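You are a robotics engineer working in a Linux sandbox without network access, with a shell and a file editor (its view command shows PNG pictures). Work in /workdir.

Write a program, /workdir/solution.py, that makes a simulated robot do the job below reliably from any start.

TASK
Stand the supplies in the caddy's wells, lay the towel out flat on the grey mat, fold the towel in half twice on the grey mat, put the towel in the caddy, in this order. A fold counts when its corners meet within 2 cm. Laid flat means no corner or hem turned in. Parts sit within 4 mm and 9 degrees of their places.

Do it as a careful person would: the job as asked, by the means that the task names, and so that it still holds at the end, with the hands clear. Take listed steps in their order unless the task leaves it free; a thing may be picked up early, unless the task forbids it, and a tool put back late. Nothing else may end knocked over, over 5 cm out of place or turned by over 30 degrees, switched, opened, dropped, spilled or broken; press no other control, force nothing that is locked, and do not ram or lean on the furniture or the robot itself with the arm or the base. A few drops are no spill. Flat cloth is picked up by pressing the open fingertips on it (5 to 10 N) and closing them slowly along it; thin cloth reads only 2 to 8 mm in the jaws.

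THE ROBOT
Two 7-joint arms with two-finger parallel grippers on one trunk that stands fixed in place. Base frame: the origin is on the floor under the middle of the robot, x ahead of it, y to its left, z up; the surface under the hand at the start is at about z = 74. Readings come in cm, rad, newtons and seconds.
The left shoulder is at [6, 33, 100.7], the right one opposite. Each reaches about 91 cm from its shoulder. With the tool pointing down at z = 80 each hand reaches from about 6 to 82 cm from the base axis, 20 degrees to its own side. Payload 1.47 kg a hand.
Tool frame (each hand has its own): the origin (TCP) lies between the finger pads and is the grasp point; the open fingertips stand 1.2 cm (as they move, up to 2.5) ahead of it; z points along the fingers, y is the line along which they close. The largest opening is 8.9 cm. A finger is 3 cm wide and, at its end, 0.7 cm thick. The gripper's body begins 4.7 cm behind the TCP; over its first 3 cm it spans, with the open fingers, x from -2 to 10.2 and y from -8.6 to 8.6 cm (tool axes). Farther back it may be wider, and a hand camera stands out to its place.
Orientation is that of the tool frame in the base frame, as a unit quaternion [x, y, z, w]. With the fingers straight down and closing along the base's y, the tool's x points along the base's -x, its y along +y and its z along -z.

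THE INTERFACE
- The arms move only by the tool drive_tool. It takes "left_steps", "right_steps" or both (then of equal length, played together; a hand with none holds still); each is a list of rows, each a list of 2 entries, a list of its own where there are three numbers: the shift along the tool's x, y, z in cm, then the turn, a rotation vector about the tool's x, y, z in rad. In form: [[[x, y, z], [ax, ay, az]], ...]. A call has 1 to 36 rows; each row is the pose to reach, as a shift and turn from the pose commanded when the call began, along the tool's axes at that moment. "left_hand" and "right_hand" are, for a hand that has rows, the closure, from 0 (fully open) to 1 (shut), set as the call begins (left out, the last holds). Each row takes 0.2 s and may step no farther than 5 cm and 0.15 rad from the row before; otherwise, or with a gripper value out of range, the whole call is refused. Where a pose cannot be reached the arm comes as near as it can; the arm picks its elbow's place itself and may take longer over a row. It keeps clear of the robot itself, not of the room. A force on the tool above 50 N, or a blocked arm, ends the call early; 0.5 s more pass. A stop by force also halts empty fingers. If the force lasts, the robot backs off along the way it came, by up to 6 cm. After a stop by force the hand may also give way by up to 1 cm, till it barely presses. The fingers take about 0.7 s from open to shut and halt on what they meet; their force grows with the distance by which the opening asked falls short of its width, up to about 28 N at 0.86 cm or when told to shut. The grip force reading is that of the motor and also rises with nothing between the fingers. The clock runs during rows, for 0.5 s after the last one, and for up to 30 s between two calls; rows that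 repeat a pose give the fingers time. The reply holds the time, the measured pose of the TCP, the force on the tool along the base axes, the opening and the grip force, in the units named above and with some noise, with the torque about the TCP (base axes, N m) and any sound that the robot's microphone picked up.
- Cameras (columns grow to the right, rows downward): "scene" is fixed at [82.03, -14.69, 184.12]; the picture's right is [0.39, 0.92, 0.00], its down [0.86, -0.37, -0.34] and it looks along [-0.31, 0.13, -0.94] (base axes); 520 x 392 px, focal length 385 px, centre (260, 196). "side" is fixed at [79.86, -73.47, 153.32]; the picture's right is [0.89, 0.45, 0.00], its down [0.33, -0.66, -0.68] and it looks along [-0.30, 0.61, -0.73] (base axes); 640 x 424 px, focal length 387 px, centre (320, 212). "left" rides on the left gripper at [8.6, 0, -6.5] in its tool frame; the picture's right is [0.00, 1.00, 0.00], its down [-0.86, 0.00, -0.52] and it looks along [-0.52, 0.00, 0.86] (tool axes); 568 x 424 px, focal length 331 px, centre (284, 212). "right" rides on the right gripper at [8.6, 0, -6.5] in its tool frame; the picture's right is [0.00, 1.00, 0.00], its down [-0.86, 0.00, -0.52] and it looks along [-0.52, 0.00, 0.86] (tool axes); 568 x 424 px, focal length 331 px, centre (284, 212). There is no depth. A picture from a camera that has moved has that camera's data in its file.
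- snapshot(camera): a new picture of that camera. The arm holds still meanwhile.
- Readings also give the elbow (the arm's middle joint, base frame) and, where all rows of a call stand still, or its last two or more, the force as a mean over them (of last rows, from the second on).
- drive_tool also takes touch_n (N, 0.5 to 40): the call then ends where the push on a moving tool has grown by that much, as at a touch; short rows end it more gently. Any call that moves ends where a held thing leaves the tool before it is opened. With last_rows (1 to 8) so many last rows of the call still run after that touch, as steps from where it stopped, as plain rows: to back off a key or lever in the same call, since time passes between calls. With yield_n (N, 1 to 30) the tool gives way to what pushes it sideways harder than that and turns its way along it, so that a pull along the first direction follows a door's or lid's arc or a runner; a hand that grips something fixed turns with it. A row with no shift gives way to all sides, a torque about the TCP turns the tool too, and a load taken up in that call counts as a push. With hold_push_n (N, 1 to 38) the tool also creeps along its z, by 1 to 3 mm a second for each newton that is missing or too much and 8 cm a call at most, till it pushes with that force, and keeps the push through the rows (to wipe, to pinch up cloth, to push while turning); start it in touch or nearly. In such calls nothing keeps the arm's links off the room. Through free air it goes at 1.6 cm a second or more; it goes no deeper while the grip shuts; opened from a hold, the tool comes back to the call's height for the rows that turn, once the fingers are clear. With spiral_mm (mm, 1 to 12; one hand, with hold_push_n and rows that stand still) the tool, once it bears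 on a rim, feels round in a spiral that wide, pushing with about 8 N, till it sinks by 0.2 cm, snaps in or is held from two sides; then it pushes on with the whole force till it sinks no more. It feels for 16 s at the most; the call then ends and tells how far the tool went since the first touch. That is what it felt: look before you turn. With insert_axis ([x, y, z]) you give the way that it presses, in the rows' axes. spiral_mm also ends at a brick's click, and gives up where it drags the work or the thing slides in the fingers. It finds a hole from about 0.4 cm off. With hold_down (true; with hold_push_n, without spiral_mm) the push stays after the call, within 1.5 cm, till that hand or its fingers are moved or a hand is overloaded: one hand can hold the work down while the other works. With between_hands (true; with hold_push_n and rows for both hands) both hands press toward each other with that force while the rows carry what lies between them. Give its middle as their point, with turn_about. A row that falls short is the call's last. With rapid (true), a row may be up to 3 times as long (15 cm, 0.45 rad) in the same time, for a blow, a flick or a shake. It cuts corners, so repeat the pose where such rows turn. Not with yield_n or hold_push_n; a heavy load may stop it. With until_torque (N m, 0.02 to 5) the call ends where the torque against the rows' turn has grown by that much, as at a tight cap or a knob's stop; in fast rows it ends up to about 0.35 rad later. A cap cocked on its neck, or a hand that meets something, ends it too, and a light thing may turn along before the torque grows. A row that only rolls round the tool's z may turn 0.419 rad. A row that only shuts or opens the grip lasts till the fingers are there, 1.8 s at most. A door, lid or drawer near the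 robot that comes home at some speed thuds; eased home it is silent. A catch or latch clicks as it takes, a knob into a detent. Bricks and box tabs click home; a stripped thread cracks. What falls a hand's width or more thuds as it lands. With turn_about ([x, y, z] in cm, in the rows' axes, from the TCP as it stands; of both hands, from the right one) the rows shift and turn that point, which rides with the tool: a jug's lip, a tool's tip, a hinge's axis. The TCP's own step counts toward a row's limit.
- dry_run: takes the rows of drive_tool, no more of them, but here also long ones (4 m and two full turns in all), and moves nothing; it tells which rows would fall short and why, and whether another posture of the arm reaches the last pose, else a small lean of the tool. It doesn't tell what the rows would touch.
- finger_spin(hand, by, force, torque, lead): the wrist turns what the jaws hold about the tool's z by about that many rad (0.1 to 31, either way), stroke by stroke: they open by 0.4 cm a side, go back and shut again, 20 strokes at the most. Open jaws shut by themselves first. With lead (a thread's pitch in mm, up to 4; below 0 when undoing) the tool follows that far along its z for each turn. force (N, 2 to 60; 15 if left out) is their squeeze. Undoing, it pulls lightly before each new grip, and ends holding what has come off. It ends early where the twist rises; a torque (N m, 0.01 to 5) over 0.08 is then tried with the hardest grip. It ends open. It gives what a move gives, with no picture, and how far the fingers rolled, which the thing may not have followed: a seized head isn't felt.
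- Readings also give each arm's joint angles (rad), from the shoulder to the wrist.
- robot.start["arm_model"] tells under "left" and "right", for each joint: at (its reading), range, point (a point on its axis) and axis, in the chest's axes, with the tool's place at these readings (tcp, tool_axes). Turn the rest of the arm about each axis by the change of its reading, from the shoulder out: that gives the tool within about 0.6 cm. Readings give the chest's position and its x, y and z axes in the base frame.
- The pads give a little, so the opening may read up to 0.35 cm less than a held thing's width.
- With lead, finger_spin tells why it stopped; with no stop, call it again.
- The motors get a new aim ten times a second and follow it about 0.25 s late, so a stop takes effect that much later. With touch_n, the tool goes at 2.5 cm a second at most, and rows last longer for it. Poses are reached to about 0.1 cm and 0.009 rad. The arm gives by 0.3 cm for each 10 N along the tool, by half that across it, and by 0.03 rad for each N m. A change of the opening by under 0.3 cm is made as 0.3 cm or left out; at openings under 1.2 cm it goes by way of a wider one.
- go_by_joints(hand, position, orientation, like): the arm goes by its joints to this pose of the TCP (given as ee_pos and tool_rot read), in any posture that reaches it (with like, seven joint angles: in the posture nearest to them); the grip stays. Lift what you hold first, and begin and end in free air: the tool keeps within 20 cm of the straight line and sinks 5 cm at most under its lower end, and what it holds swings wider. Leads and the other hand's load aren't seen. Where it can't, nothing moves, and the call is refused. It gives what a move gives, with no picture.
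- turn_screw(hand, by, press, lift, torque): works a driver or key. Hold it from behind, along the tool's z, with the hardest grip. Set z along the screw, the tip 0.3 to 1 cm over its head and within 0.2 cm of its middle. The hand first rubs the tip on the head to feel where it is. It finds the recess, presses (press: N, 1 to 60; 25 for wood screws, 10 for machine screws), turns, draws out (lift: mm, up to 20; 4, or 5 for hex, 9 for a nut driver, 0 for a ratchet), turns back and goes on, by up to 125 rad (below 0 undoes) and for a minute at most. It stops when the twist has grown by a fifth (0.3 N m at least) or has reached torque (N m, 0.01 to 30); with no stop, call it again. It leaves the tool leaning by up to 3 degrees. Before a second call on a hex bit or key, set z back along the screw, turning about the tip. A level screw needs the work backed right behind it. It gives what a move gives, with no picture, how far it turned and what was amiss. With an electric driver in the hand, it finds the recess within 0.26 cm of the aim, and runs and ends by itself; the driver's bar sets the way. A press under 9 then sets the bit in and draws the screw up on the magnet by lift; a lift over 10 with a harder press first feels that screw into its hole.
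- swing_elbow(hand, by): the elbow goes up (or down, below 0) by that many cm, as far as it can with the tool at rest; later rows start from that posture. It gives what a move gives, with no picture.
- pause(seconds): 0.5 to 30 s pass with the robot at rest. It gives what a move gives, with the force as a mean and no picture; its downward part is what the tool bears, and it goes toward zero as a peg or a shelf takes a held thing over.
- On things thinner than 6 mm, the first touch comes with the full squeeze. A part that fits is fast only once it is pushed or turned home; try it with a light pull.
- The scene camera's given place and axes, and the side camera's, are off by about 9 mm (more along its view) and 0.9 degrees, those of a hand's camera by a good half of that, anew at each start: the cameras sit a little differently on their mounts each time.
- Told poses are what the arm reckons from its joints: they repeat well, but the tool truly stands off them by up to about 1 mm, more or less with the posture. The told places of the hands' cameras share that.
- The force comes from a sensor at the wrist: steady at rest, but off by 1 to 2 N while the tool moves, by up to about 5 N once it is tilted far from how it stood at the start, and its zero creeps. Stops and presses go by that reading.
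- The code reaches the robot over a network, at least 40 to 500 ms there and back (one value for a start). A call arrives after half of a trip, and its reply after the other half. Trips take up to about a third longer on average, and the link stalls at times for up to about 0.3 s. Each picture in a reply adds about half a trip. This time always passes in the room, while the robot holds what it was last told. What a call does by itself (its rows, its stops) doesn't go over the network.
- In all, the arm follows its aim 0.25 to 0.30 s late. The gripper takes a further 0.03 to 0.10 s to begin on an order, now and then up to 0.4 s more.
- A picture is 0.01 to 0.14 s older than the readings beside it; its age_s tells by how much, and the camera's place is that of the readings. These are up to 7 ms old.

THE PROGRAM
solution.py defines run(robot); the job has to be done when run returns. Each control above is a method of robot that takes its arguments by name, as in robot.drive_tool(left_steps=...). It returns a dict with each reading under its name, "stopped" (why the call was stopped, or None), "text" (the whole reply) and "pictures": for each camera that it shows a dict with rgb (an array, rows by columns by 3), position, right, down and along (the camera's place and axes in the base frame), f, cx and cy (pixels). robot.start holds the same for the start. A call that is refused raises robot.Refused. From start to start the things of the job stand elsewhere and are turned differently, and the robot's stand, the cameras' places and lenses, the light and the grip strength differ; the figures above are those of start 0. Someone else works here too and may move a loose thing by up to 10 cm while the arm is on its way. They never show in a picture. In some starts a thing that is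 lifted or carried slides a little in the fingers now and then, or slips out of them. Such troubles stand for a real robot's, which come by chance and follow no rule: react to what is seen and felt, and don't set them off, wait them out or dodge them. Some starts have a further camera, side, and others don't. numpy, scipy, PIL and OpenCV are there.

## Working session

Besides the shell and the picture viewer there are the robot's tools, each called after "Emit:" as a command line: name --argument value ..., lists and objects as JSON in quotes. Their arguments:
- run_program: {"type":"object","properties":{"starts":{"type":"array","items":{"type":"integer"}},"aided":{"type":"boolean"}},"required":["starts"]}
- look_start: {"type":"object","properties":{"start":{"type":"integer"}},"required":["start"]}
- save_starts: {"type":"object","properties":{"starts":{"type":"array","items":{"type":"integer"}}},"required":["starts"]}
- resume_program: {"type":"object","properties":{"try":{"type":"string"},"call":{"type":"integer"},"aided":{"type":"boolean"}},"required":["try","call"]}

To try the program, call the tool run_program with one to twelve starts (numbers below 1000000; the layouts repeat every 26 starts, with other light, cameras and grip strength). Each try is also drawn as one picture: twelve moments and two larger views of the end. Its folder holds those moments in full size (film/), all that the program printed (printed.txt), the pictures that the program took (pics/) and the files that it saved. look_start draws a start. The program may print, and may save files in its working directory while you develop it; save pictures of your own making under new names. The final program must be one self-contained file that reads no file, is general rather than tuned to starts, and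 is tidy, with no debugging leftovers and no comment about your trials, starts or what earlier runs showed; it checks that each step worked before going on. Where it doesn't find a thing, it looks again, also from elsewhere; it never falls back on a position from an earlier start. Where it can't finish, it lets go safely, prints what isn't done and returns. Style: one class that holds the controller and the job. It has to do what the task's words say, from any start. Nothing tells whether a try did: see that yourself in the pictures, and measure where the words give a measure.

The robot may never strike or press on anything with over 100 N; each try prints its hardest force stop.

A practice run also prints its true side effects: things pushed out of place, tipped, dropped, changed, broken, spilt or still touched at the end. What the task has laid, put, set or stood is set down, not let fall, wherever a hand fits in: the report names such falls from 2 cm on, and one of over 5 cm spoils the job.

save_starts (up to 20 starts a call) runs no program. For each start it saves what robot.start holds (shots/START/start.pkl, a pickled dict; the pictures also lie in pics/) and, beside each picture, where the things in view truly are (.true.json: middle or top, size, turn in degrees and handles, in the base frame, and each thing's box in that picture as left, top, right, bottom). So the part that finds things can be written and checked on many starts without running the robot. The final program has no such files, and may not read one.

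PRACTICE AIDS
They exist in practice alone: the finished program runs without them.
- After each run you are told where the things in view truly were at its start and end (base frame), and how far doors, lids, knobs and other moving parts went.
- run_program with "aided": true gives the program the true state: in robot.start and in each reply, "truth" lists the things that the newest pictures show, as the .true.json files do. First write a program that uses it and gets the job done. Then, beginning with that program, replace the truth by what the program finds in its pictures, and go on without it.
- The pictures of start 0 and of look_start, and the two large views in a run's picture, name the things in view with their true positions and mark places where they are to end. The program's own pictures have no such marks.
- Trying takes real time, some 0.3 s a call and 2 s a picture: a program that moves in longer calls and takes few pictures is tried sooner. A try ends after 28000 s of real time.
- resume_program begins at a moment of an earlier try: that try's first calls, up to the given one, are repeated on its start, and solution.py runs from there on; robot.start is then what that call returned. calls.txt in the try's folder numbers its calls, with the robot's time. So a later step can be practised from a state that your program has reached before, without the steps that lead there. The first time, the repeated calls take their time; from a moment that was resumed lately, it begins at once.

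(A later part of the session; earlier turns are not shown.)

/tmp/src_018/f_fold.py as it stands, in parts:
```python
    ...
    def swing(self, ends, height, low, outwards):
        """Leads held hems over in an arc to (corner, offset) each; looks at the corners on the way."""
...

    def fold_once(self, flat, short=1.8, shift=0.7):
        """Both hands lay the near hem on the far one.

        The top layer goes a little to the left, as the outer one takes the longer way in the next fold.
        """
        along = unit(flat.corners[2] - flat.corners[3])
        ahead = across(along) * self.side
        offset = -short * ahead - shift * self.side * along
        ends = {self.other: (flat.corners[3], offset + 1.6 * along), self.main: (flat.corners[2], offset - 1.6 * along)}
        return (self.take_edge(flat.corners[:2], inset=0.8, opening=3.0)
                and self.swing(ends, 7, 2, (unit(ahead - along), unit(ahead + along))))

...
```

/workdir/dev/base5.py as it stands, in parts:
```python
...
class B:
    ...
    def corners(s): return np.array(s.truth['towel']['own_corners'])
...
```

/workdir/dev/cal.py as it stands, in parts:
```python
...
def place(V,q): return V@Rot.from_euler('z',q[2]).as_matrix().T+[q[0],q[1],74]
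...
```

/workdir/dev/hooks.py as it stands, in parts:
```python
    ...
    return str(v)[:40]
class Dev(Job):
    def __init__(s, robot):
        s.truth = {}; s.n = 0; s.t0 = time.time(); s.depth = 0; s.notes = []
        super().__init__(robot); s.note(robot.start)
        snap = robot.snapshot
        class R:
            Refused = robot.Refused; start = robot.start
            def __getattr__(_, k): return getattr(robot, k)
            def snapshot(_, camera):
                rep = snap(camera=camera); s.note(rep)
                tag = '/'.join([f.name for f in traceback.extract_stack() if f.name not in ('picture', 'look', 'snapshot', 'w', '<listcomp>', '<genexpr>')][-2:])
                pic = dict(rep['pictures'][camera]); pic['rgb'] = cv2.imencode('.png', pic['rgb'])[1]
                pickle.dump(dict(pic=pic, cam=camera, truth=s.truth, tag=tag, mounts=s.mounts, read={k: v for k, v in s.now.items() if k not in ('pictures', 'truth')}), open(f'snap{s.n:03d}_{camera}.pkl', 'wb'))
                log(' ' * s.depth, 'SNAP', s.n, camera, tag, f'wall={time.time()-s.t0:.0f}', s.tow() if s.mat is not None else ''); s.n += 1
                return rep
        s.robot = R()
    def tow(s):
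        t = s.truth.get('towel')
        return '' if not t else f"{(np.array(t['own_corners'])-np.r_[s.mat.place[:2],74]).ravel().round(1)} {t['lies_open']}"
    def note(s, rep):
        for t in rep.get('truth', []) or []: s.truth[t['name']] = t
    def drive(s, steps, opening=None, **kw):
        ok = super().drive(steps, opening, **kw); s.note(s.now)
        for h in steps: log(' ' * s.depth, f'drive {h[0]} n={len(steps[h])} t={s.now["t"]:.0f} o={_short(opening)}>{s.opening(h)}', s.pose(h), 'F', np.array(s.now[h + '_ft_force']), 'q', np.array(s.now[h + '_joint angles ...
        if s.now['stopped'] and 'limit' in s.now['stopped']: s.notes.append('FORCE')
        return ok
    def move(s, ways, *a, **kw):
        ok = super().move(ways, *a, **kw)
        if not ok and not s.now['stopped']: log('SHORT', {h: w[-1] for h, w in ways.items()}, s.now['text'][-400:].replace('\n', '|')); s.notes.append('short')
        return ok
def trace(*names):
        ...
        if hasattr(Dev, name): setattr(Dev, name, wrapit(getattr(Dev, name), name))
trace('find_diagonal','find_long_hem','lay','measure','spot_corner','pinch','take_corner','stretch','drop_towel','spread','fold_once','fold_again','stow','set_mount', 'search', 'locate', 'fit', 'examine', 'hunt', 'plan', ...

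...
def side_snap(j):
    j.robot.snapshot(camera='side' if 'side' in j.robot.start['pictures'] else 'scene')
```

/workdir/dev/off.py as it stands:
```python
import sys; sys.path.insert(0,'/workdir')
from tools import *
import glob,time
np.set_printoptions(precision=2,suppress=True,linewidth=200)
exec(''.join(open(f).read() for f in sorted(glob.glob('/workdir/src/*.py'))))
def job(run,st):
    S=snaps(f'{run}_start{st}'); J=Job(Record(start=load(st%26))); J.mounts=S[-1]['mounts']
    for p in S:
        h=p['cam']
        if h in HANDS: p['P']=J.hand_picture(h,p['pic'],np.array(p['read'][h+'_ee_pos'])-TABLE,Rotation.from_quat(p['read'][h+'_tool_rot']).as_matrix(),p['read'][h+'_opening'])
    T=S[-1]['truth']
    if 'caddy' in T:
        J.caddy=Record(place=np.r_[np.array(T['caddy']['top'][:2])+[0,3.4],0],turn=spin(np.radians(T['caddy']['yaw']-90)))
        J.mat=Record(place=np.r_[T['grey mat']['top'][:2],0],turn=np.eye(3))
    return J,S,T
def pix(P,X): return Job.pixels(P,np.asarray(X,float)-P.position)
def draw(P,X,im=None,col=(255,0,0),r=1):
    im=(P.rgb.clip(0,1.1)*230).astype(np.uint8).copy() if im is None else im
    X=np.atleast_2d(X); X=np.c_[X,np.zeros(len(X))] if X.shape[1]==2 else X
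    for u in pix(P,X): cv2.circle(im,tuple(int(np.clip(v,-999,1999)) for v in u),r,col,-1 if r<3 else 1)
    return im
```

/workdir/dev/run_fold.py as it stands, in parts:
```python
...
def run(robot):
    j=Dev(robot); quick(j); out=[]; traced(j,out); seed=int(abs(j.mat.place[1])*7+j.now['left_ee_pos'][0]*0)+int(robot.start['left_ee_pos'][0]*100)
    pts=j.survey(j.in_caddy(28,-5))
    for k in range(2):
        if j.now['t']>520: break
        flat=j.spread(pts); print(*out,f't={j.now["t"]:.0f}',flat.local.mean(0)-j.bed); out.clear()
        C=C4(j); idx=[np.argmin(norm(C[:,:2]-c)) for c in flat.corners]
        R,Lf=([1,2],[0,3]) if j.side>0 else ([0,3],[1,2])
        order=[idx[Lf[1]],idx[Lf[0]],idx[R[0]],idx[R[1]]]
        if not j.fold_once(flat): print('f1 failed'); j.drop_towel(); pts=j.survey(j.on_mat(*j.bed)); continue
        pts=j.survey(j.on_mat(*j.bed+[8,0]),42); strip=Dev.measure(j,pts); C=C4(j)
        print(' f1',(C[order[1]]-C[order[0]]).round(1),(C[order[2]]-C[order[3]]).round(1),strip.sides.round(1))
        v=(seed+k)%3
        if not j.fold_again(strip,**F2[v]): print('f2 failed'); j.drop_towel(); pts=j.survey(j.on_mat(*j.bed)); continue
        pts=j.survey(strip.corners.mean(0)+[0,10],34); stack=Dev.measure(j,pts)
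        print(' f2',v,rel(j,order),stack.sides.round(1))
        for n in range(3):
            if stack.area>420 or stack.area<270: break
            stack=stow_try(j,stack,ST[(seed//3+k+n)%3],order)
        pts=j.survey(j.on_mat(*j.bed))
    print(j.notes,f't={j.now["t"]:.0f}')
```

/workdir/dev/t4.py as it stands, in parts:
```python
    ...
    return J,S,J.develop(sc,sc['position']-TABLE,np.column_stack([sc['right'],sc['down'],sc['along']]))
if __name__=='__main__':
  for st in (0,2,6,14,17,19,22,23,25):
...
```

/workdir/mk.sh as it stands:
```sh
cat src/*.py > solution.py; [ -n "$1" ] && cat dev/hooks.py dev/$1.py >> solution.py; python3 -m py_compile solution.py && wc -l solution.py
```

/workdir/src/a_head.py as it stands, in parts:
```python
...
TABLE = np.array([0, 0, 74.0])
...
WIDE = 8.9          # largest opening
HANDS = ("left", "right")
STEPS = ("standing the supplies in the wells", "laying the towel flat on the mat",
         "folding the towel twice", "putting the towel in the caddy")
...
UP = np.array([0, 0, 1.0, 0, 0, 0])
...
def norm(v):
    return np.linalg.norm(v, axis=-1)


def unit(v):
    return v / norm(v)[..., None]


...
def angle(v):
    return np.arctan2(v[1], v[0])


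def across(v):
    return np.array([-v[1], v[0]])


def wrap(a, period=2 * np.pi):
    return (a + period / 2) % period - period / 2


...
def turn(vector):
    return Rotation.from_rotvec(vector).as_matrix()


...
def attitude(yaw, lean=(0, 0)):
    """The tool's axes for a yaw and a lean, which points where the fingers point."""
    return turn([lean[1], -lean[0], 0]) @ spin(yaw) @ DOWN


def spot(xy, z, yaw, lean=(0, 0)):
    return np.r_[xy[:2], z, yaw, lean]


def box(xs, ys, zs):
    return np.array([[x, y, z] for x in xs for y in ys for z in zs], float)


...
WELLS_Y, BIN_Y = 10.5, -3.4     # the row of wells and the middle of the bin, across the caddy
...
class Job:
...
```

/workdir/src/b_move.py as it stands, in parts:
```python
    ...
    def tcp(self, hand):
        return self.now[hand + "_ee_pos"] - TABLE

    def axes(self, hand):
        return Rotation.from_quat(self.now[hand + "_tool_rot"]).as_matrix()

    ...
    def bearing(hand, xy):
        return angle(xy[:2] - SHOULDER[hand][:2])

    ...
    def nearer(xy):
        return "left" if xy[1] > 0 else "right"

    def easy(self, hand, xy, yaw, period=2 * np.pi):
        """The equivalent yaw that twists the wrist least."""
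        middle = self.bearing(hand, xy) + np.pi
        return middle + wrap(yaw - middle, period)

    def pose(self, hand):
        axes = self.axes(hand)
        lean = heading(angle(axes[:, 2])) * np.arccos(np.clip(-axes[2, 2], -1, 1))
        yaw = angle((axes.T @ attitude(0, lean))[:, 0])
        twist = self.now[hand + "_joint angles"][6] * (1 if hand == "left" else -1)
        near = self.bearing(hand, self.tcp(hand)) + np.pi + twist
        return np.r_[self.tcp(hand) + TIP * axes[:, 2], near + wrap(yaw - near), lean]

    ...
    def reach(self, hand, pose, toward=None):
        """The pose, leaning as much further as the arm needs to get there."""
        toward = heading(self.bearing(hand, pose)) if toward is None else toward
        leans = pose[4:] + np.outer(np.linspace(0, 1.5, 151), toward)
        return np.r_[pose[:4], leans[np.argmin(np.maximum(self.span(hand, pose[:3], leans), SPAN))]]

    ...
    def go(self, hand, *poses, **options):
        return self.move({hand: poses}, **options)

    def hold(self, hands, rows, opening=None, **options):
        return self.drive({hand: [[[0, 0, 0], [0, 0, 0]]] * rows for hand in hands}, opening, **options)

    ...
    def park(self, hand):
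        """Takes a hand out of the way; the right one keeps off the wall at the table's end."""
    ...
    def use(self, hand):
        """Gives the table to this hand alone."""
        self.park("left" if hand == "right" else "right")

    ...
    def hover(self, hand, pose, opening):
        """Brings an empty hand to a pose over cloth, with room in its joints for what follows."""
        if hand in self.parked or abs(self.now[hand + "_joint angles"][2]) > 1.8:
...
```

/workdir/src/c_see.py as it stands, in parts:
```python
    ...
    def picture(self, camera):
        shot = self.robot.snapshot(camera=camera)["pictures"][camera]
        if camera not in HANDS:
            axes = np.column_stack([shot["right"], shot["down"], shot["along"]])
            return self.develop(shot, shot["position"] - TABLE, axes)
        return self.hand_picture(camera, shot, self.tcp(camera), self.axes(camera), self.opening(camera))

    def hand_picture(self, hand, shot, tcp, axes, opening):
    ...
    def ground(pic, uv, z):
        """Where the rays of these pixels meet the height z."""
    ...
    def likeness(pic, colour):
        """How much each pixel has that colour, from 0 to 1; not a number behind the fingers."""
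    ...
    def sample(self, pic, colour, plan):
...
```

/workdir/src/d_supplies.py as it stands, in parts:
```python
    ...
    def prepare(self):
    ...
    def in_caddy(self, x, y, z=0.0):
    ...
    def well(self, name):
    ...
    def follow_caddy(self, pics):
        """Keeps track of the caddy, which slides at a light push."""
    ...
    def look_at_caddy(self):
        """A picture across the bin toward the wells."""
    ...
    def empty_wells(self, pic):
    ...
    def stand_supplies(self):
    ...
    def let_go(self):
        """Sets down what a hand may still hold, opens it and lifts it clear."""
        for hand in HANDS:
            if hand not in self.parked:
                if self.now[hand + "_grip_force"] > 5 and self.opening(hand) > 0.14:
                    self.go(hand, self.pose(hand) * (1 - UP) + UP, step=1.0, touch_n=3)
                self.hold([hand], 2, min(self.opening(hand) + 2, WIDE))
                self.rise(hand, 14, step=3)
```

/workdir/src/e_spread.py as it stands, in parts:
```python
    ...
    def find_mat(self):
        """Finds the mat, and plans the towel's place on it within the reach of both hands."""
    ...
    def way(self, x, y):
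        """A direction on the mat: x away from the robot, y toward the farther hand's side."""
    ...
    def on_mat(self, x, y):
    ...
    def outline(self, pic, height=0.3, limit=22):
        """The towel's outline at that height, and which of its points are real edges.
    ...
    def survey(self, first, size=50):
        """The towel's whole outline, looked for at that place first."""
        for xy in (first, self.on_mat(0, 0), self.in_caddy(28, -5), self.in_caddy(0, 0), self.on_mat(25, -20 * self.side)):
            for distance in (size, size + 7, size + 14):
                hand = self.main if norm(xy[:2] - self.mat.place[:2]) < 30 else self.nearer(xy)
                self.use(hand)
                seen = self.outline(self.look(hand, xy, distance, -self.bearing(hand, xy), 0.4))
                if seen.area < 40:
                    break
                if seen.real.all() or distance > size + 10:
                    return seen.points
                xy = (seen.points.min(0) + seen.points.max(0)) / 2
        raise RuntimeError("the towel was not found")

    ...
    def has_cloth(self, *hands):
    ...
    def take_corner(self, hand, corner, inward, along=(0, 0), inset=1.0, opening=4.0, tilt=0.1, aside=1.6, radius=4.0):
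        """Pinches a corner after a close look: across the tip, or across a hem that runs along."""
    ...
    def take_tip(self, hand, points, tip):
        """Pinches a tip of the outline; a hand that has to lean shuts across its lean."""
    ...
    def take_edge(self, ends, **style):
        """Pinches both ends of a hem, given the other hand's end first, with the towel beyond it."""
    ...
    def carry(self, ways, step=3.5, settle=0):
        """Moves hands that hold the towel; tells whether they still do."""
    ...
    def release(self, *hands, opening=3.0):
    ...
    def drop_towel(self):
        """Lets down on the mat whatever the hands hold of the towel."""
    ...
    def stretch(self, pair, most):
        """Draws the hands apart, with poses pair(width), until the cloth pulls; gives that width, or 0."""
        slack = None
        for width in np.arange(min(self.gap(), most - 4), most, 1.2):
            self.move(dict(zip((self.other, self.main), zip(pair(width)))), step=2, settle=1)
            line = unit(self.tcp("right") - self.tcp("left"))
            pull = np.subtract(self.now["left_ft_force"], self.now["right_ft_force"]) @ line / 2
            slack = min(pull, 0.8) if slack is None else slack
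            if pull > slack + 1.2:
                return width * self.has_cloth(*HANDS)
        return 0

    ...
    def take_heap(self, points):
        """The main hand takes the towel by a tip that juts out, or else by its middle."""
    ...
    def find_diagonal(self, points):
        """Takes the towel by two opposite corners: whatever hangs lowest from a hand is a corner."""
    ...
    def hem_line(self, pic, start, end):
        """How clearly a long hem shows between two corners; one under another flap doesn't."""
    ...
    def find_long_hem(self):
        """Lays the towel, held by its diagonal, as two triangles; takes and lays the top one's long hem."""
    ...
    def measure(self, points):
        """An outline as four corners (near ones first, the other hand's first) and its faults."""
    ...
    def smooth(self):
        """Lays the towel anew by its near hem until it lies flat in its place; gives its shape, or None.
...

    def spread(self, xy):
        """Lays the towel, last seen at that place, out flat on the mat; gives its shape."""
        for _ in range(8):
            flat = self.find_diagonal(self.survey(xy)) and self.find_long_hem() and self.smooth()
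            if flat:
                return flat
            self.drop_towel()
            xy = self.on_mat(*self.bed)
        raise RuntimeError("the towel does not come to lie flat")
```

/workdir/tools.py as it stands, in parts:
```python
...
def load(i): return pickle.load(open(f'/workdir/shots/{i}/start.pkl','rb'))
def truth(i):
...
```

```bash
cd /workdir && python3 - <<'E'
s=open('/workdir/src/e_spread.py').read()
i=s.index('    def spread(self, xy):')
s=s[:i]+'''    def spread(self, xy):
        """Lays the towel, last seen at that place, out flat on the mat; gives its shape, or None."""
        return self.smooth() if self.find_diagonal(self.survey(xy)) and self.find_long_hem() else None
'''
s=s.replace('seen.area < 40','seen.area < 70')
open('/workdir/src/e_spread.py','w').write(s)
s=open('/workdir/src/f_fold.py').read()
i=s.index('    def fold_once(')
s=s[:i]+'''    def fold_once(self, flat):
        """Both hands lay the near hem on the far one.

        The top layer goes a little to the left, as the outer one takes the longer way in the next fold.
        """
        along = unit(flat.corners[2] - flat.corners[3])
        ahead = across(along) * self.side
        offset = -1.6 * ahead - 0.9 * self.side * along
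        ends = {self.other: (flat.corners[3], offset + 1.6 * along), self.main: (flat.corners[2], offset - 1.6 * along)}
        return (self.take_edge(flat.corners[:2], inset=0.8, opening=3.0)
                and self.swing(ends, 7, 2, (unit(ahead - along), unit(ahead + along))))

    def far_side(self, shape):
        """A folded shape's far corners, right and left, and its directions to the left and ahead."""
        near, far = shape.corners[:2][::-self.side], shape.corners[2:][::self.side]
        left = unit(near[1] - near[0] + far[1] - far[0])
        return *far, left, -across(left)

    def fold_again(self, strip):
        """One hand lays the strip's right end on its left end."""
        first, last, left, ahead = self.far_side(strip)
        self.use(self.main)
        return (self.take_corner(self.main, first, left, -ahead, inset=1.2, opening=3.6, tilt=0.28, aside=6)
                and self.swing({self.main: (last, -5.7 * ahead - 1.5 * left)}, 10, 2.5, [unit(ahead + left)]))

    def folded(self, shape, length, width):
        """Looks at the towel where that shape lay; gives its new shape if it has that size, else None."""
        shape = self.measure(self.survey(shape.corners.mean(0), 22 + 0.6 * length))
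        excess = shape.sides - [length, width, length, width]
        return shape if -2 < excess.min() and excess.max() < 1.4 and shape.bows.max() < 1.6 else None

    def fold(self, flat):
        """Folds the towel in half twice; gives the stack's shape, or None."""
        strip = self.fold_once(flat) and self.folded(flat, 40.2, 15.6)
        return strip and self.fold_again(strip) and self.folded(strip, 20.3, 16)

    def take_stack(self, hand, corner, inward):
        """Gathers all four corners: the fingertips stand on the mat at both sides of them, and shut."""
        yaw, side = self.easy(hand, corner, angle(inward)), across(inward)
        for width in (8.2, 7.4, 6.6, 5.8):
            if not self.hover(hand, spot(corner + 2.5 * inward, 7, yaw), WIDE):
                break
            seen = self.outline(self.picture(hand), 1.0)
            near = seen.points[seen.real & (norm(seen.points - corner) < 9)]
            if len(near) < 20:
                break
            near = near[np.argsort(near @ inward)]
            low, high = np.minimum.accumulate(near @ side), np.maximum.accumulate(near @ side)
            k = np.searchsorted(high - low, width) - 1
            corner = near[0]
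            grip = self.reach(hand, spot(inward * (near[k] @ inward - 1.5) + side * (low[k] + high[k]) / 2, 0, yaw))
            grip[2] = abs(attitude(yaw, grip[4:])[2, :2]) @ [1.5, 5] - 1.25
            self.go(hand, grip + UP * 4, grip + UP * 1.5, grip + UP * 0.3, touch_n=5)
            self.hold([hand], 3, hold_push_n=4)
            if self.pose(hand)[2] > grip[2] + 0.55:
                continue
            for opening in (7.5, 6, 4, 0):
                self.hold([hand], 2, opening, hold_push_n=4)
            self.go(hand, grip + UP * 4, spot(grip[:2] + 4 * inward, 7, yaw), step=2)
            plan = (corner + np.linspace(1.5, 3, 4)[:, None] * inward - self.pose(hand)[:2])
            if self.has_cloth(hand) and not self.shows_cloth(hand, corner + np.linspace(1.5, 3, 4)[:, None] * inward):
                return True
            self.go(hand, grip + UP * 3, step=2)
            self.release(hand, opening=self.opening(hand) + 2.5)
        return False

    def shows_cloth(self, hand, points):
        pic = self.picture(hand)
        return np.nan_to_num(self.sample(pic, "blue", (points - pic.position[:2]) / pic.position[2])).mean() > 0.5

    def stow(self, stack):
        """Hangs the stack from its corners, turns it a quarter and draws it down into the bin."""
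        _, corner, left, ahead = self.far_side(stack)
        self.look_at_caddy()
        hand, inward = self.nearer(corner + [0, 7]), -unit(left + ahead)
        self.use(hand)
        if not self.take_stack(hand, corner, inward):
            return False
        yaw = self.pose(hand)[3]
        turned = yaw + wrap(angle(self.caddy.turn[:, 0]) - angle(ahead) - np.pi / 2)

        def over_bin(run, height, lean=0.0):
            back = self.caddy.turn[:2, :2] @ [-0.79, 0.61]
            return spot(self.in_caddy(7.8, BIN_Y - 6.1)[:2] + back * run, height, turned, back * lean)

        up = spot(corner + 20 * inward, 22, yaw), spot(corner + 24 * inward, 30, yaw)
        if not self.carry({hand: [*up, over_bin(21, 31)]}, 3, settle=4):
            return False
        pic = self.picture(hand)
        pic.hidden |= cv2.dilate((self.likeness(pic, "blue") > 0.3).astype(np.uint8), np.ones((9, 9), np.uint8)) > 0
        self.follow_caddy([pic])
        down = over_bin(22, 28), over_bin(22, 24), over_bin(15, 18), over_bin(3, 5.5, 0.2), over_bin(0, 3.3, 0.3)
        if not self.carry({hand: down}, 2):
            return False
        self.release(hand, opening=self.opening(hand) + 2.5)
        return self.lies_in_bin(self.look_at_caddy())

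    def lies_in_bin(self, pic):
        seen = self.outline(pic, 2, 8.5)
        local = (seen.points - self.in_caddy(0, BIN_Y)[:2]) @ self.caddy.turn[:2, :2]
        return 250 < seen.area < 400 and (abs(local) < [13.5, 11.5]).all()

    # ---------------------------------------------------------------- the job

    def stow_towel(self):
        """Spreads, folds and stows the towel; begins anew when one of these goes wrong."""
        self.find_mat()
        xy = self.in_caddy(28, -5)
        for _ in range(8):
            self.done = 1
            flat = self.spread(xy)
            self.done += bool(flat)
            stack = flat and self.fold(flat)
            self.done += bool(stack)
            if stack and self.stow(stack):
                return
            self.drop_towel()
            xy = self.on_mat(*self.bed)
        raise RuntimeError("the towel did not come right")

    def run(self):
        try:
            self.prepare()
            self.stand_supplies()
            self.stow_towel()
            for name in self.empty_wells(self.look_at_caddy()):
                print(f"Not done: the {name} no longer shows in its well.")
        except (RuntimeError, self.robot.Refused) as trouble:
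            print(f"Not done: {', '.join(STEPS[self.done:])} ({trouble}).")
            self.let_go()
        for hand in HANDS:
            self.park(hand)


def run(robot):
    Job(robot).run()
'''
s=s.replace('''            plan = (corner + np.linspace(1.5, 3, 4)[:, None] * inward - self.pose(hand)[:2])
''','')
open('/workdir/src/f_fold.py','w').write(s)
E
sh mk.sh
```

```text
1266 solution.py
```

```bash
cd /workdir && cat > /tmp/hem.py <<'E'
exec(open('/workdir/dev/off.py').read())
for st in (0,2,4,5,13,20,24):
    J,S,T=job('018',st)
    J.main=J.nearer(J.mat.place); J.other='left' if J.main=='right' else 'right'; J.side=1 if J.other=='left' else -1
    J.mat.axes=np.eye(2)*[1,J.side]
    along,out=J.way(.707,-.707),J.way(.707,.707); o=[]
    for i,p in enumerate(S):
        if p['tag'].endswith('spread/find_long_hem'):
            pic=p['P']; J.now=p['read']; held=J.pose(J.other)[:2]
            points=J.outline(pic).points
            flaps=-99*((points-held)@out<10)
            far,near=(points[np.argmax(points@(out+s*along)+flaps)] for s in (.6,-.6))
            end=points[np.argmax(points@(along-.3*out))]
            nxt=[q for q in S[i+1:i+4] if 'survey' in q['tag']]
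            o.append(f"{i}: {J.hem_line(pic,held,far):.1f}/{J.hem_line(pic,end,near):.1f} L{norm(held-far):.0f}/{norm(end-near):.0f}>{nxt[0]['truth']['towel']['lies_open'] if nxt else ''}")
    print(st,' | '.join(o))
E
python3 /tmp/hem.py
```

```text
0 17: 5.0/1.5 L38/39>1.0 | 51: 1.5/7.5 L35/39>0.81 | 58: 0.0/0.0 L31/30>0.42 | 64: 0.0/8.6 L31/34>0.45 | 70: 2.1/0.0 L37/22>0.28 | 81: 6.2/3.1 L38/39>0.47 | 89: 0.0/3.2 L45/39>0.62 | 97: 0.0/1.3 L34/37>0.45 | 104: 5.2/1.4 L37/39>1.0
2 17: 1.5/1.5 L35/39>0.97 | 55: 1.3/9.7 L37/39>0.94
4 18: 7.3/1.5 L36/38>0.83 | 57: 0.0/9.5 L26/38>0.57 | 66: 1.5/1.4 L37/38>0.33 | 81: 1.1/1.2 L41/36> | 98: 1.3/10.3 L36/38>0.95
5 18: 4.9/1.5 L37/38>0.84 | 25: 1.3/1.2 L34/40>0.55 | 34: 1.3/10.2 L36/39>0.87
13 17: 1.4/5.1 L35/39>0.53 | 24: 1.3/2.8 L35/37>0.85 | 56: 3.7/0.0 L38/31>1.0
20 21: 5.0/1.4 L35/38>0.99
24 17: 3.1/1.4 L38/35>1.0 | 66: 0.0/5.9 L33/39>0.58 | 72: 1.0/8.5 L35/40>0.43 | 79: 0.0/6.7 L34/39>0.55 | 85: 0.0/4.6 L30/39>0.59 | 91: 1.1/6.3 L34/39>0.48 | 104: 1.2/4.3 L37/36>0.21 | 113: 1.5/1.4 L36/36>0.88
```

```bash
cd /workdir && python3 - <<'E'
s=open('dev/hooks.py').read()
s=s.replace("s.now['text'][-400:].replace('\\n', '|'))","[l for l in s.now['text'].split('\\n') if 'reach' in l])")
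s=s.replace("trace('find_diagonal',","trace('take_heap','lay_long','hem_line','hover','take_stack','shows_cloth','folded','shows_seated','lies_in_bin','find_diagonal',")
s=s.replace("        ok = super().drive(steps, opening, **kw); s.note(s.now)\n","        if s.now['t'] > s.cap: raise TimeUp()\n        ok = super().drive(steps, opening, **kw); s.note(s.now)\n")
s=s.replace("class Dev(Job):\n","class TimeUp(Exception): pass\nclass Dev(Job):\n    cap = 1e9\n")
open('dev/hooks.py','w').write(s)
E
cat > dev/tell.py <<'E'
def C4(j): return np.array(j.truth['towel']['own_corners'])-TABLE
def rel(j):
    C=C4(j); o=j.order; D=C[o]-np.r_[C[o[0],:2],0]
    return ' '.join(f'{x:.1f},{y:.1f}' for x,y,z in D[1:])+f' z{C[:,2].max():.1f} R{norm(C[:,None,:2]-C[:,:2]).max():.1f}'
def say(*a): print(*a,end=' ',flush=True)
def after(j,name,f):
    g=getattr(j,name)
    def w(*a,**k):
        r=g(*a,**k); f(r,*a,**k); return r
    setattr(j,name,w)
def tell(j):
    aided='truth' in j.robot.start
    op=lambda: f"{100*j.truth['towel']['lies_open']:.0f}" if aided else ''
    after(j,'stand_supplies',lambda r: say(f'sup t={j.now["t"]:.0f}'))
    after(j,'empty_wells',lambda r,p: r and say('EMPTY',r))
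    after(j,'lay_long',lambda r,*a: say('L' if r else 'L!'))
    after(j,'take_corner',lambda r,h,*a,**k: r or say('c!'+h[0]))
    after(j,'stretch',lambda r,*a: r or say('w0'))
    after(j,'hem_line',lambda r,*a: say(f'h{r:.0f}'))
    after(j,'lay',lambda r,toward,steep=False: say(('T' if toward else 'S' if steep else 'A')+('' if r else '!')))
    after(j,'is_flat',lambda r,s: say(op()+('f' if r else 'n')))
    after(j,'drop_towel',lambda r: say(f'DROP{j.now["t"]:.0f}'))
    def flat(r,xy):
        if r:
            say(f't={j.now["t"]:.0f}',(r.local.mean(0)-j.bed).round(1))
            if aided:
                C=C4(j); idx=[np.argmin(norm(C[:,:2]-c)) for c in r.corners]
                R,Lf=([1,2],[0,3]) if j.side>0 else ([0,3],[1,2])
                j.order=[idx[Lf[1]],idx[Lf[0]],idx[R[0]],idx[R[1]]]
    after(j,'spread',flat)
    def folded(r,shape,length,width):
        if aided:
            C,o=C4(j),j.order
            say('\n f1 '+' '.join('%.1f,%.1f'%tuple((C[o[a]]-C[o[b]])[:2]) for a,b in ((1,0),(2,3))) if length>30 else '| f2 '+rel(j))
        say('ok' if r else 'BAD')
    after(j,'folded',folded)
    after(j,'shows_cloth',lambda r,h,p: say(f'left{int(r)} o{j.opening(h)}'))
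    after(j,'take_stack',lambda r,*a: say('G' if r else 'G!'))
    def inbin(r,pic):
        seen=j.outline(pic,2,8.5); local=(seen.points-j.in_caddy(0,BIN_Y)[:2])@j.caddy.turn[:2,:2]
        say('\n bin',r,rel(j) if aided else '',f'a{seen.area:.0f}',local.min(0).round(1),local.max(0).round(1),f't={j.now["t"]:.0f}\n')
    after(j,'lies_in_bin',inbin)
E
cat dev/tell.py > dev/run_job.py; cat >> dev/run_job.py <<'E'
def run(robot):
    j=Dev(robot); tell(j); j.cap=1000
    try:
        j.prepare(); j.stand_supplies(); j.stow_towel(); side_snap(j); j.empty_wells(j.look_at_caddy())
        if j.now['t']<750:
            j.find_mat=lambda: None; j.stow_towel(); side_snap(j)
    except TimeUp: say('TIME')
    except RuntimeError as e: say('ERR',e)
    print({n:j.notes.count(n) for n in set(j.notes)})
E
sh mk.sh run_job
```

```text
1385 solution.py
```

```bash
cd /workdir && cat > dev/mock.py <<'E'
exec(open('/workdir/dev/off.py').read())
class Fake:
    class Refused(Exception): pass
    def __init__(s,st):
        s.start=load(st); s.now={k:v for k,v in s.start.items() if k!='pictures'}; s.poly=None; s.now['stopped']=None; s.hook=None; s.low=[]
    def drive_tool(s,**k):
        n=0
        for h in HANDS:
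            if h+'_steps' in k:
                rows=np.array(k[h+'_steps']); n=len(rows); assert 1<=n<=36
                d=np.diff(np.r_[np.zeros((1,3)),rows[:,0]],axis=0); assert norm(d).max()<=5,norm(d).max()
                Rs=Rotation.from_rotvec(np.r_[np.zeros((1,3)),rows[:,1]]); a=(Rs[:-1].inv()*Rs[1:]).magnitude().max(); assert a<=.15,a
                R=Rotation.from_quat(s.now[h+'_tool_rot']); s.now[h+'_ee_pos']=(s.now[h+'_ee_pos']+R.apply(rows[-1,0])).tolist()
                s.now[h+'_tool_rot']=(R*Rs[-1]).as_quat().tolist()
                if h+'_hand' in k: s.now[h+'_opening']=max(.3,WIDE*(1-k[h+'_hand'])); s.now[h+'_grip_force']=25*(k[h+'_hand']==1)
                s.tw(h)
        g=norm(np.subtract(s.now['left_ee_pos'],s.now['right_ee_pos'])); u=unit(np.subtract(s.now['right_ee_pos'],s.now['left_ee_pos']))
        f=3*(g>s.taut); s.now['left_ft_force']=u*f; s.now['right_ft_force']=-u*f
        s.now['t']+=.2*n+.8; return dict(s.now)
    taut=37
    def tw(s,h):
        ax=Rotation.from_quat(s.now[h+'_tool_rot']).as_matrix(); q=list(s.now[h+'_joint angles'])
        q[6]=wrap(angle(-ax[:,0])-Job.bearing(h,np.array(s.now[h+'_ee_pos']))-np.pi)*(1 if h=='left' else -1); s.now[h+'_joint angles']=q
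    def go_by_joints(s,hand,position,orientation,like):
        s.now[hand+'_ee_pos']=position; s.now[hand+'_tool_rot']=orientation; s.tw(hand); s.now['t']+=3; return dict(s.now)
    def snapshot(s,camera):
        J=s.J; shot=dict(s.start['pictures'][camera]); im=np.full((424,568,3),200,np.uint8); shot['rgb']=im
        P=J.hand_picture(camera,shot,J.tcp(camera),J.axes(camera),J.opening(camera))
        for poly,col in ((J.mat.place[:2]+box((-24.5,24.5),(-22,22),(0,))[[0,1,3,2],:2],(120,120,120)),(J.caddy.place[:2]+box((-12.5,12.5),(-13.75,13.75),(0,))[[0,1,3,2],:2],(220,130,40)),(s.poly,(50,80,190))):
            uv=np.mgrid[:424,:568][::-1].reshape(2,-1).T; xy=J.ground(P,uv,.3)
            from matplotlib.path import Path
            im.reshape(-1,3)[Path(poly).contains_points(xy)]=col
        return dict(pictures={camera:shot})
try: import matplotlib
except ImportError:
    import types
    class Path:
        def __init__(s,p): s.p=np.array(p)
        def contains_points(s,x):
            c=np.zeros(len(x),bool)
            for a,b in zip(s.p,np.roll(s.p,1,0)):
                c^=((a[1]>x[:,1])!=(b[1]>x[:,1]))&(x[:,0]<(b[0]-a[0])*(x[:,1]-a[1])/(b[1]-a[1]+1e-12)+a[0])
            return c
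    m=types.ModuleType('matplotlib.path'); m.Path=Path; sys.modules['matplotlib']=types.ModuleType('matplotlib'); sys.modules['matplotlib.path']=m
def setup(st):
    J0,S,T=job('018',0); F=Fake(st); J=Job(F); F.J=J; J.mounts=J0.mounts; T=truth(st)
    J.caddy=Record(place=np.r_[np.array(T['caddy']['top'][:2])+[0,3.4],0],turn=np.eye(3))
    J.search=lambda *a: Record(place=np.r_[J.caddy.place[:2]-[-9.5,38],0],turn=np.eye(3)); J.find_mat(); J.follow_caddy=lambda p: None
    J.park('left'); J.park('right'); return J,F
def rect(J,x0,x1,y0,y1): return J.mat.place[:2]+np.array([[x0,y0],[x1,y0],[x1,y1],[x0,y1]])
if __name__=='__main__':
  for st in (0,17,20):
    J,F=setup(st); b=J.bed[0]; print('start',st,J.bed)
    F.poly=rect(J,5,25,22,38); pts=J.survey(J.in_caddy(28,-5)); print('heap',J.take_heap(pts))
    first,along,out=J.on_mat(-17,13),J.way(.707,-.707),J.way(.707,.707)
    F.poly=np.array([first,first+along*25+out*6,first+along*50,first+along*25-out*6]); print('diag',J.find_diagonal(J.survey(first+along*25)))
    F.poly=np.array([first+along*a+out*o for a,o in ((0,-3),(19.4,21.6),(25.3,17),(31.2,21.6),(50.6,-3))])
    for k in (0,1):
        J.hem_line=lambda p,a,b,f=iter((5,1) if k else (1,5)),g=J.hem_line: (g(p,a,b),next(f))[1]
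        J.stretch=lambda pair,most,g=Job.stretch: (g(J,pair,most),most-4)[1]
        J.take_tip(J.other,F.poly,first); print('hem',J.find_long_hem()); del J.hem_line
    F.poly=rect(J,b-15.6+3,b+15.7+3,-19.9,19.9); J.is_in_bed=lambda s,f=iter((0,0,1)): next(f); flat=J.smooth(); print('smooth',flat.sides)
    F.poly=rect(J,b-15.6,b+15.7,-19.9,19.9); flat=J.smooth() if 0 else J.measure(J.survey(J.on_mat(0,0))); print('f1',J.fold_once(flat))
    F.poly=rect(J,b,b+15.7,-20,20); strip=J.folded(flat,40.2,15.6); print('f2',J.fold_again(strip))
    F.poly=rect(J,b,b+16,0,20.3); stack=J.folded(strip,20.3,16); print(stack.sides)
    J.shows_cloth=lambda h,p,f=iter((1,0)): (print('left',Job.shows_cloth(J,h,p),J.pose(h)),next(f))[1]
    rel=J.release
    def release(*h,**k): print('release at',J.pose(h[0])-np.r_[J.in_caddy(0,BIN_Y),0,0,0],J.now[h[0]+'_joint angles'][6]); rel(*h,**k)
    J.release=release
    print('stow',J.stow(stack)); F.poly=J.in_caddy(0,BIN_Y)[:2]+np.array([[-10,-8],[10,-8],[10,8],[-10,8]]); print(J.lies_in_bin(J.look_at_caddy()))
    print('out',J.take_heap(J.survey(J.in_caddy(28,-5)))); J.drop_towel(); J.let_go(); print(J.empty_wells(J.look_at_caddy()),J.now['t'])
E
time python3 dev/mock.py
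```

```text
start 0 [-2.  0.]
heap True
diag True
hem False
hem False
smooth [39.7  31.21 39.55 31.08]
f1 True
f2 True
[20.28 15.9  20.21 15.88]
left True [58.43 -8.38  7.    3.93  0.    0.  ]
release at [ 21.76 -15.95   1.75   3.93   0.     0.  ] 1.3943855309989734
left True [58.79 -8.09  7.    3.93  0.    0.  ]
release at [ 7.8  -6.1   3.3   2.36 -0.24  0.18] -0.1832670705310644
stow False
True
out True
release at [0.26 0.09 4.   4.05 0.   0.  ] -0.0
['spares case', 'cell tester', 'receiver battery', 'grease pot', 'shaft oiler'] 356.7999999999998
start 17 [-2.  0.]
heap True
diag True
hem False
hem False
smooth [39.52 31.06 39.54 31.06]
f1 True
f2 True
[20.18 15.96 20.22 15.91]
left True [58.47 36.59  7.    3.93 -0.    0.  ]
release at [ 21.8  -15.98   1.75   3.93   0.    -0.  ] 0.6703172530265515
left True [58.77 36.89  7.    3.93  0.    0.  ]
release at [ 7.8  -6.1   3.3   2.36 -0.24  0.18] -1.153323029112751
stow False
True
out True
release at [ 0.24 -0.11  4.    3.73 -0.    0.  ] 0.0
['spares case', 'cell tester', 'receiver battery', 'grease pot', 'shaft oiler'] 331.7999999999998
start 20 [-8.3  0. ]
heap True
diag True
hem False
hem False
smooth [39.57 31.14 39.67 31.24]
f1 True
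f2 True
[20.15 15.93 20.24 15.96]
left True [ 52.18 -38.37   7.     3.93   0.    -0.  ]
release at [ 15.51 -15.94   1.75   3.93   0.    -0.  ] -0.8364619113095069
left True [ 52.44 -38.09   7.     3.93   0.     0.  ]
release at [ 7.8  -6.1   3.3   2.36 -0.24  0.18] 0.9536343217822143
stow False
True
out True
release at [ 0.24 -0.06  4.    3.52  0.    0.  ] -0.0
['spares case', 'cell tester', 'receiver battery', 'grease pot', 'shaft oiler'] 331.59999999999974
real	0m14.562s
user	0m20.446s
sys	0m1.134s
```

```bash
cd /workdir && cat > /tmp/m2.py <<'E'
__name__='x'
exec(open('/workdir/dev/mock.py').read())
J,F=setup(0)
first,along,out=J.on_mat(-17,13),J.way(.707,-.707),J.way(.707,.707)
F.poly=np.array([first,first+along*25+out*6,first+along*50,first+along*25-out*6]); print('diag',J.find_diagonal(J.survey(first+along*25)))
F.poly=np.array([first+along*a+out*o for a,o in ((0,-3),(19.4,21.6),(25.3,17),(31.2,21.6),(50.6,-3))])
def tr(n):
    g=getattr(J,n)
    def w(*a,**k):
        r=g(*a,**k); print(n,r if not hasattr(r,'rgb') else '',J.opening('left'),J.opening('right')); return r
    setattr(J,n,w)
F.taut=47
for n in ('carry_both','stretch','hem_line','take_tip','lay','spot_corner','hover'): tr(n)
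print(J.find_long_hem())
E
python3 /tmp/m2.py
```

```text
diag True
carry_both True 0.3 0.3
stretch 48.588685391622086 0.3 0.3
carry_both True 0.3 0.3
hem_line 0.0 0.3 8.9
hem_line 0.0 0.3 8.9
False
```

```bash
cd /workdir && sed -i 's/^F.taut=47/F.taut=47; J.hem_line=lambda p,a,b,f=iter((1,5)): (print(norm(a-b)),next(f))[1]/' /tmp/m2.py && python3 /tmp/m2.py
```

```text
diag True
carry_both True 0.3 0.3
stretch 48.588685391622086 0.3 0.3
carry_both True 0.3 0.3
39.64652339623688
hem_line 1 0.3 8.9
39.41244663163417
hem_line 5 0.3 8.9
hover True 0.3 4.0
spot_corner [ 65.6  -49.03] 0.3 4.0
take_tip True 0.3 0.3
hover True 4.0 0.3
spot_corner [60.93 -9.68] 4.0 0.3
take_tip True 0.3 0.3
carry_both True 0.3 0.3
stretch 0 0.3 0.3
lay False 0.3 0.3
False
```

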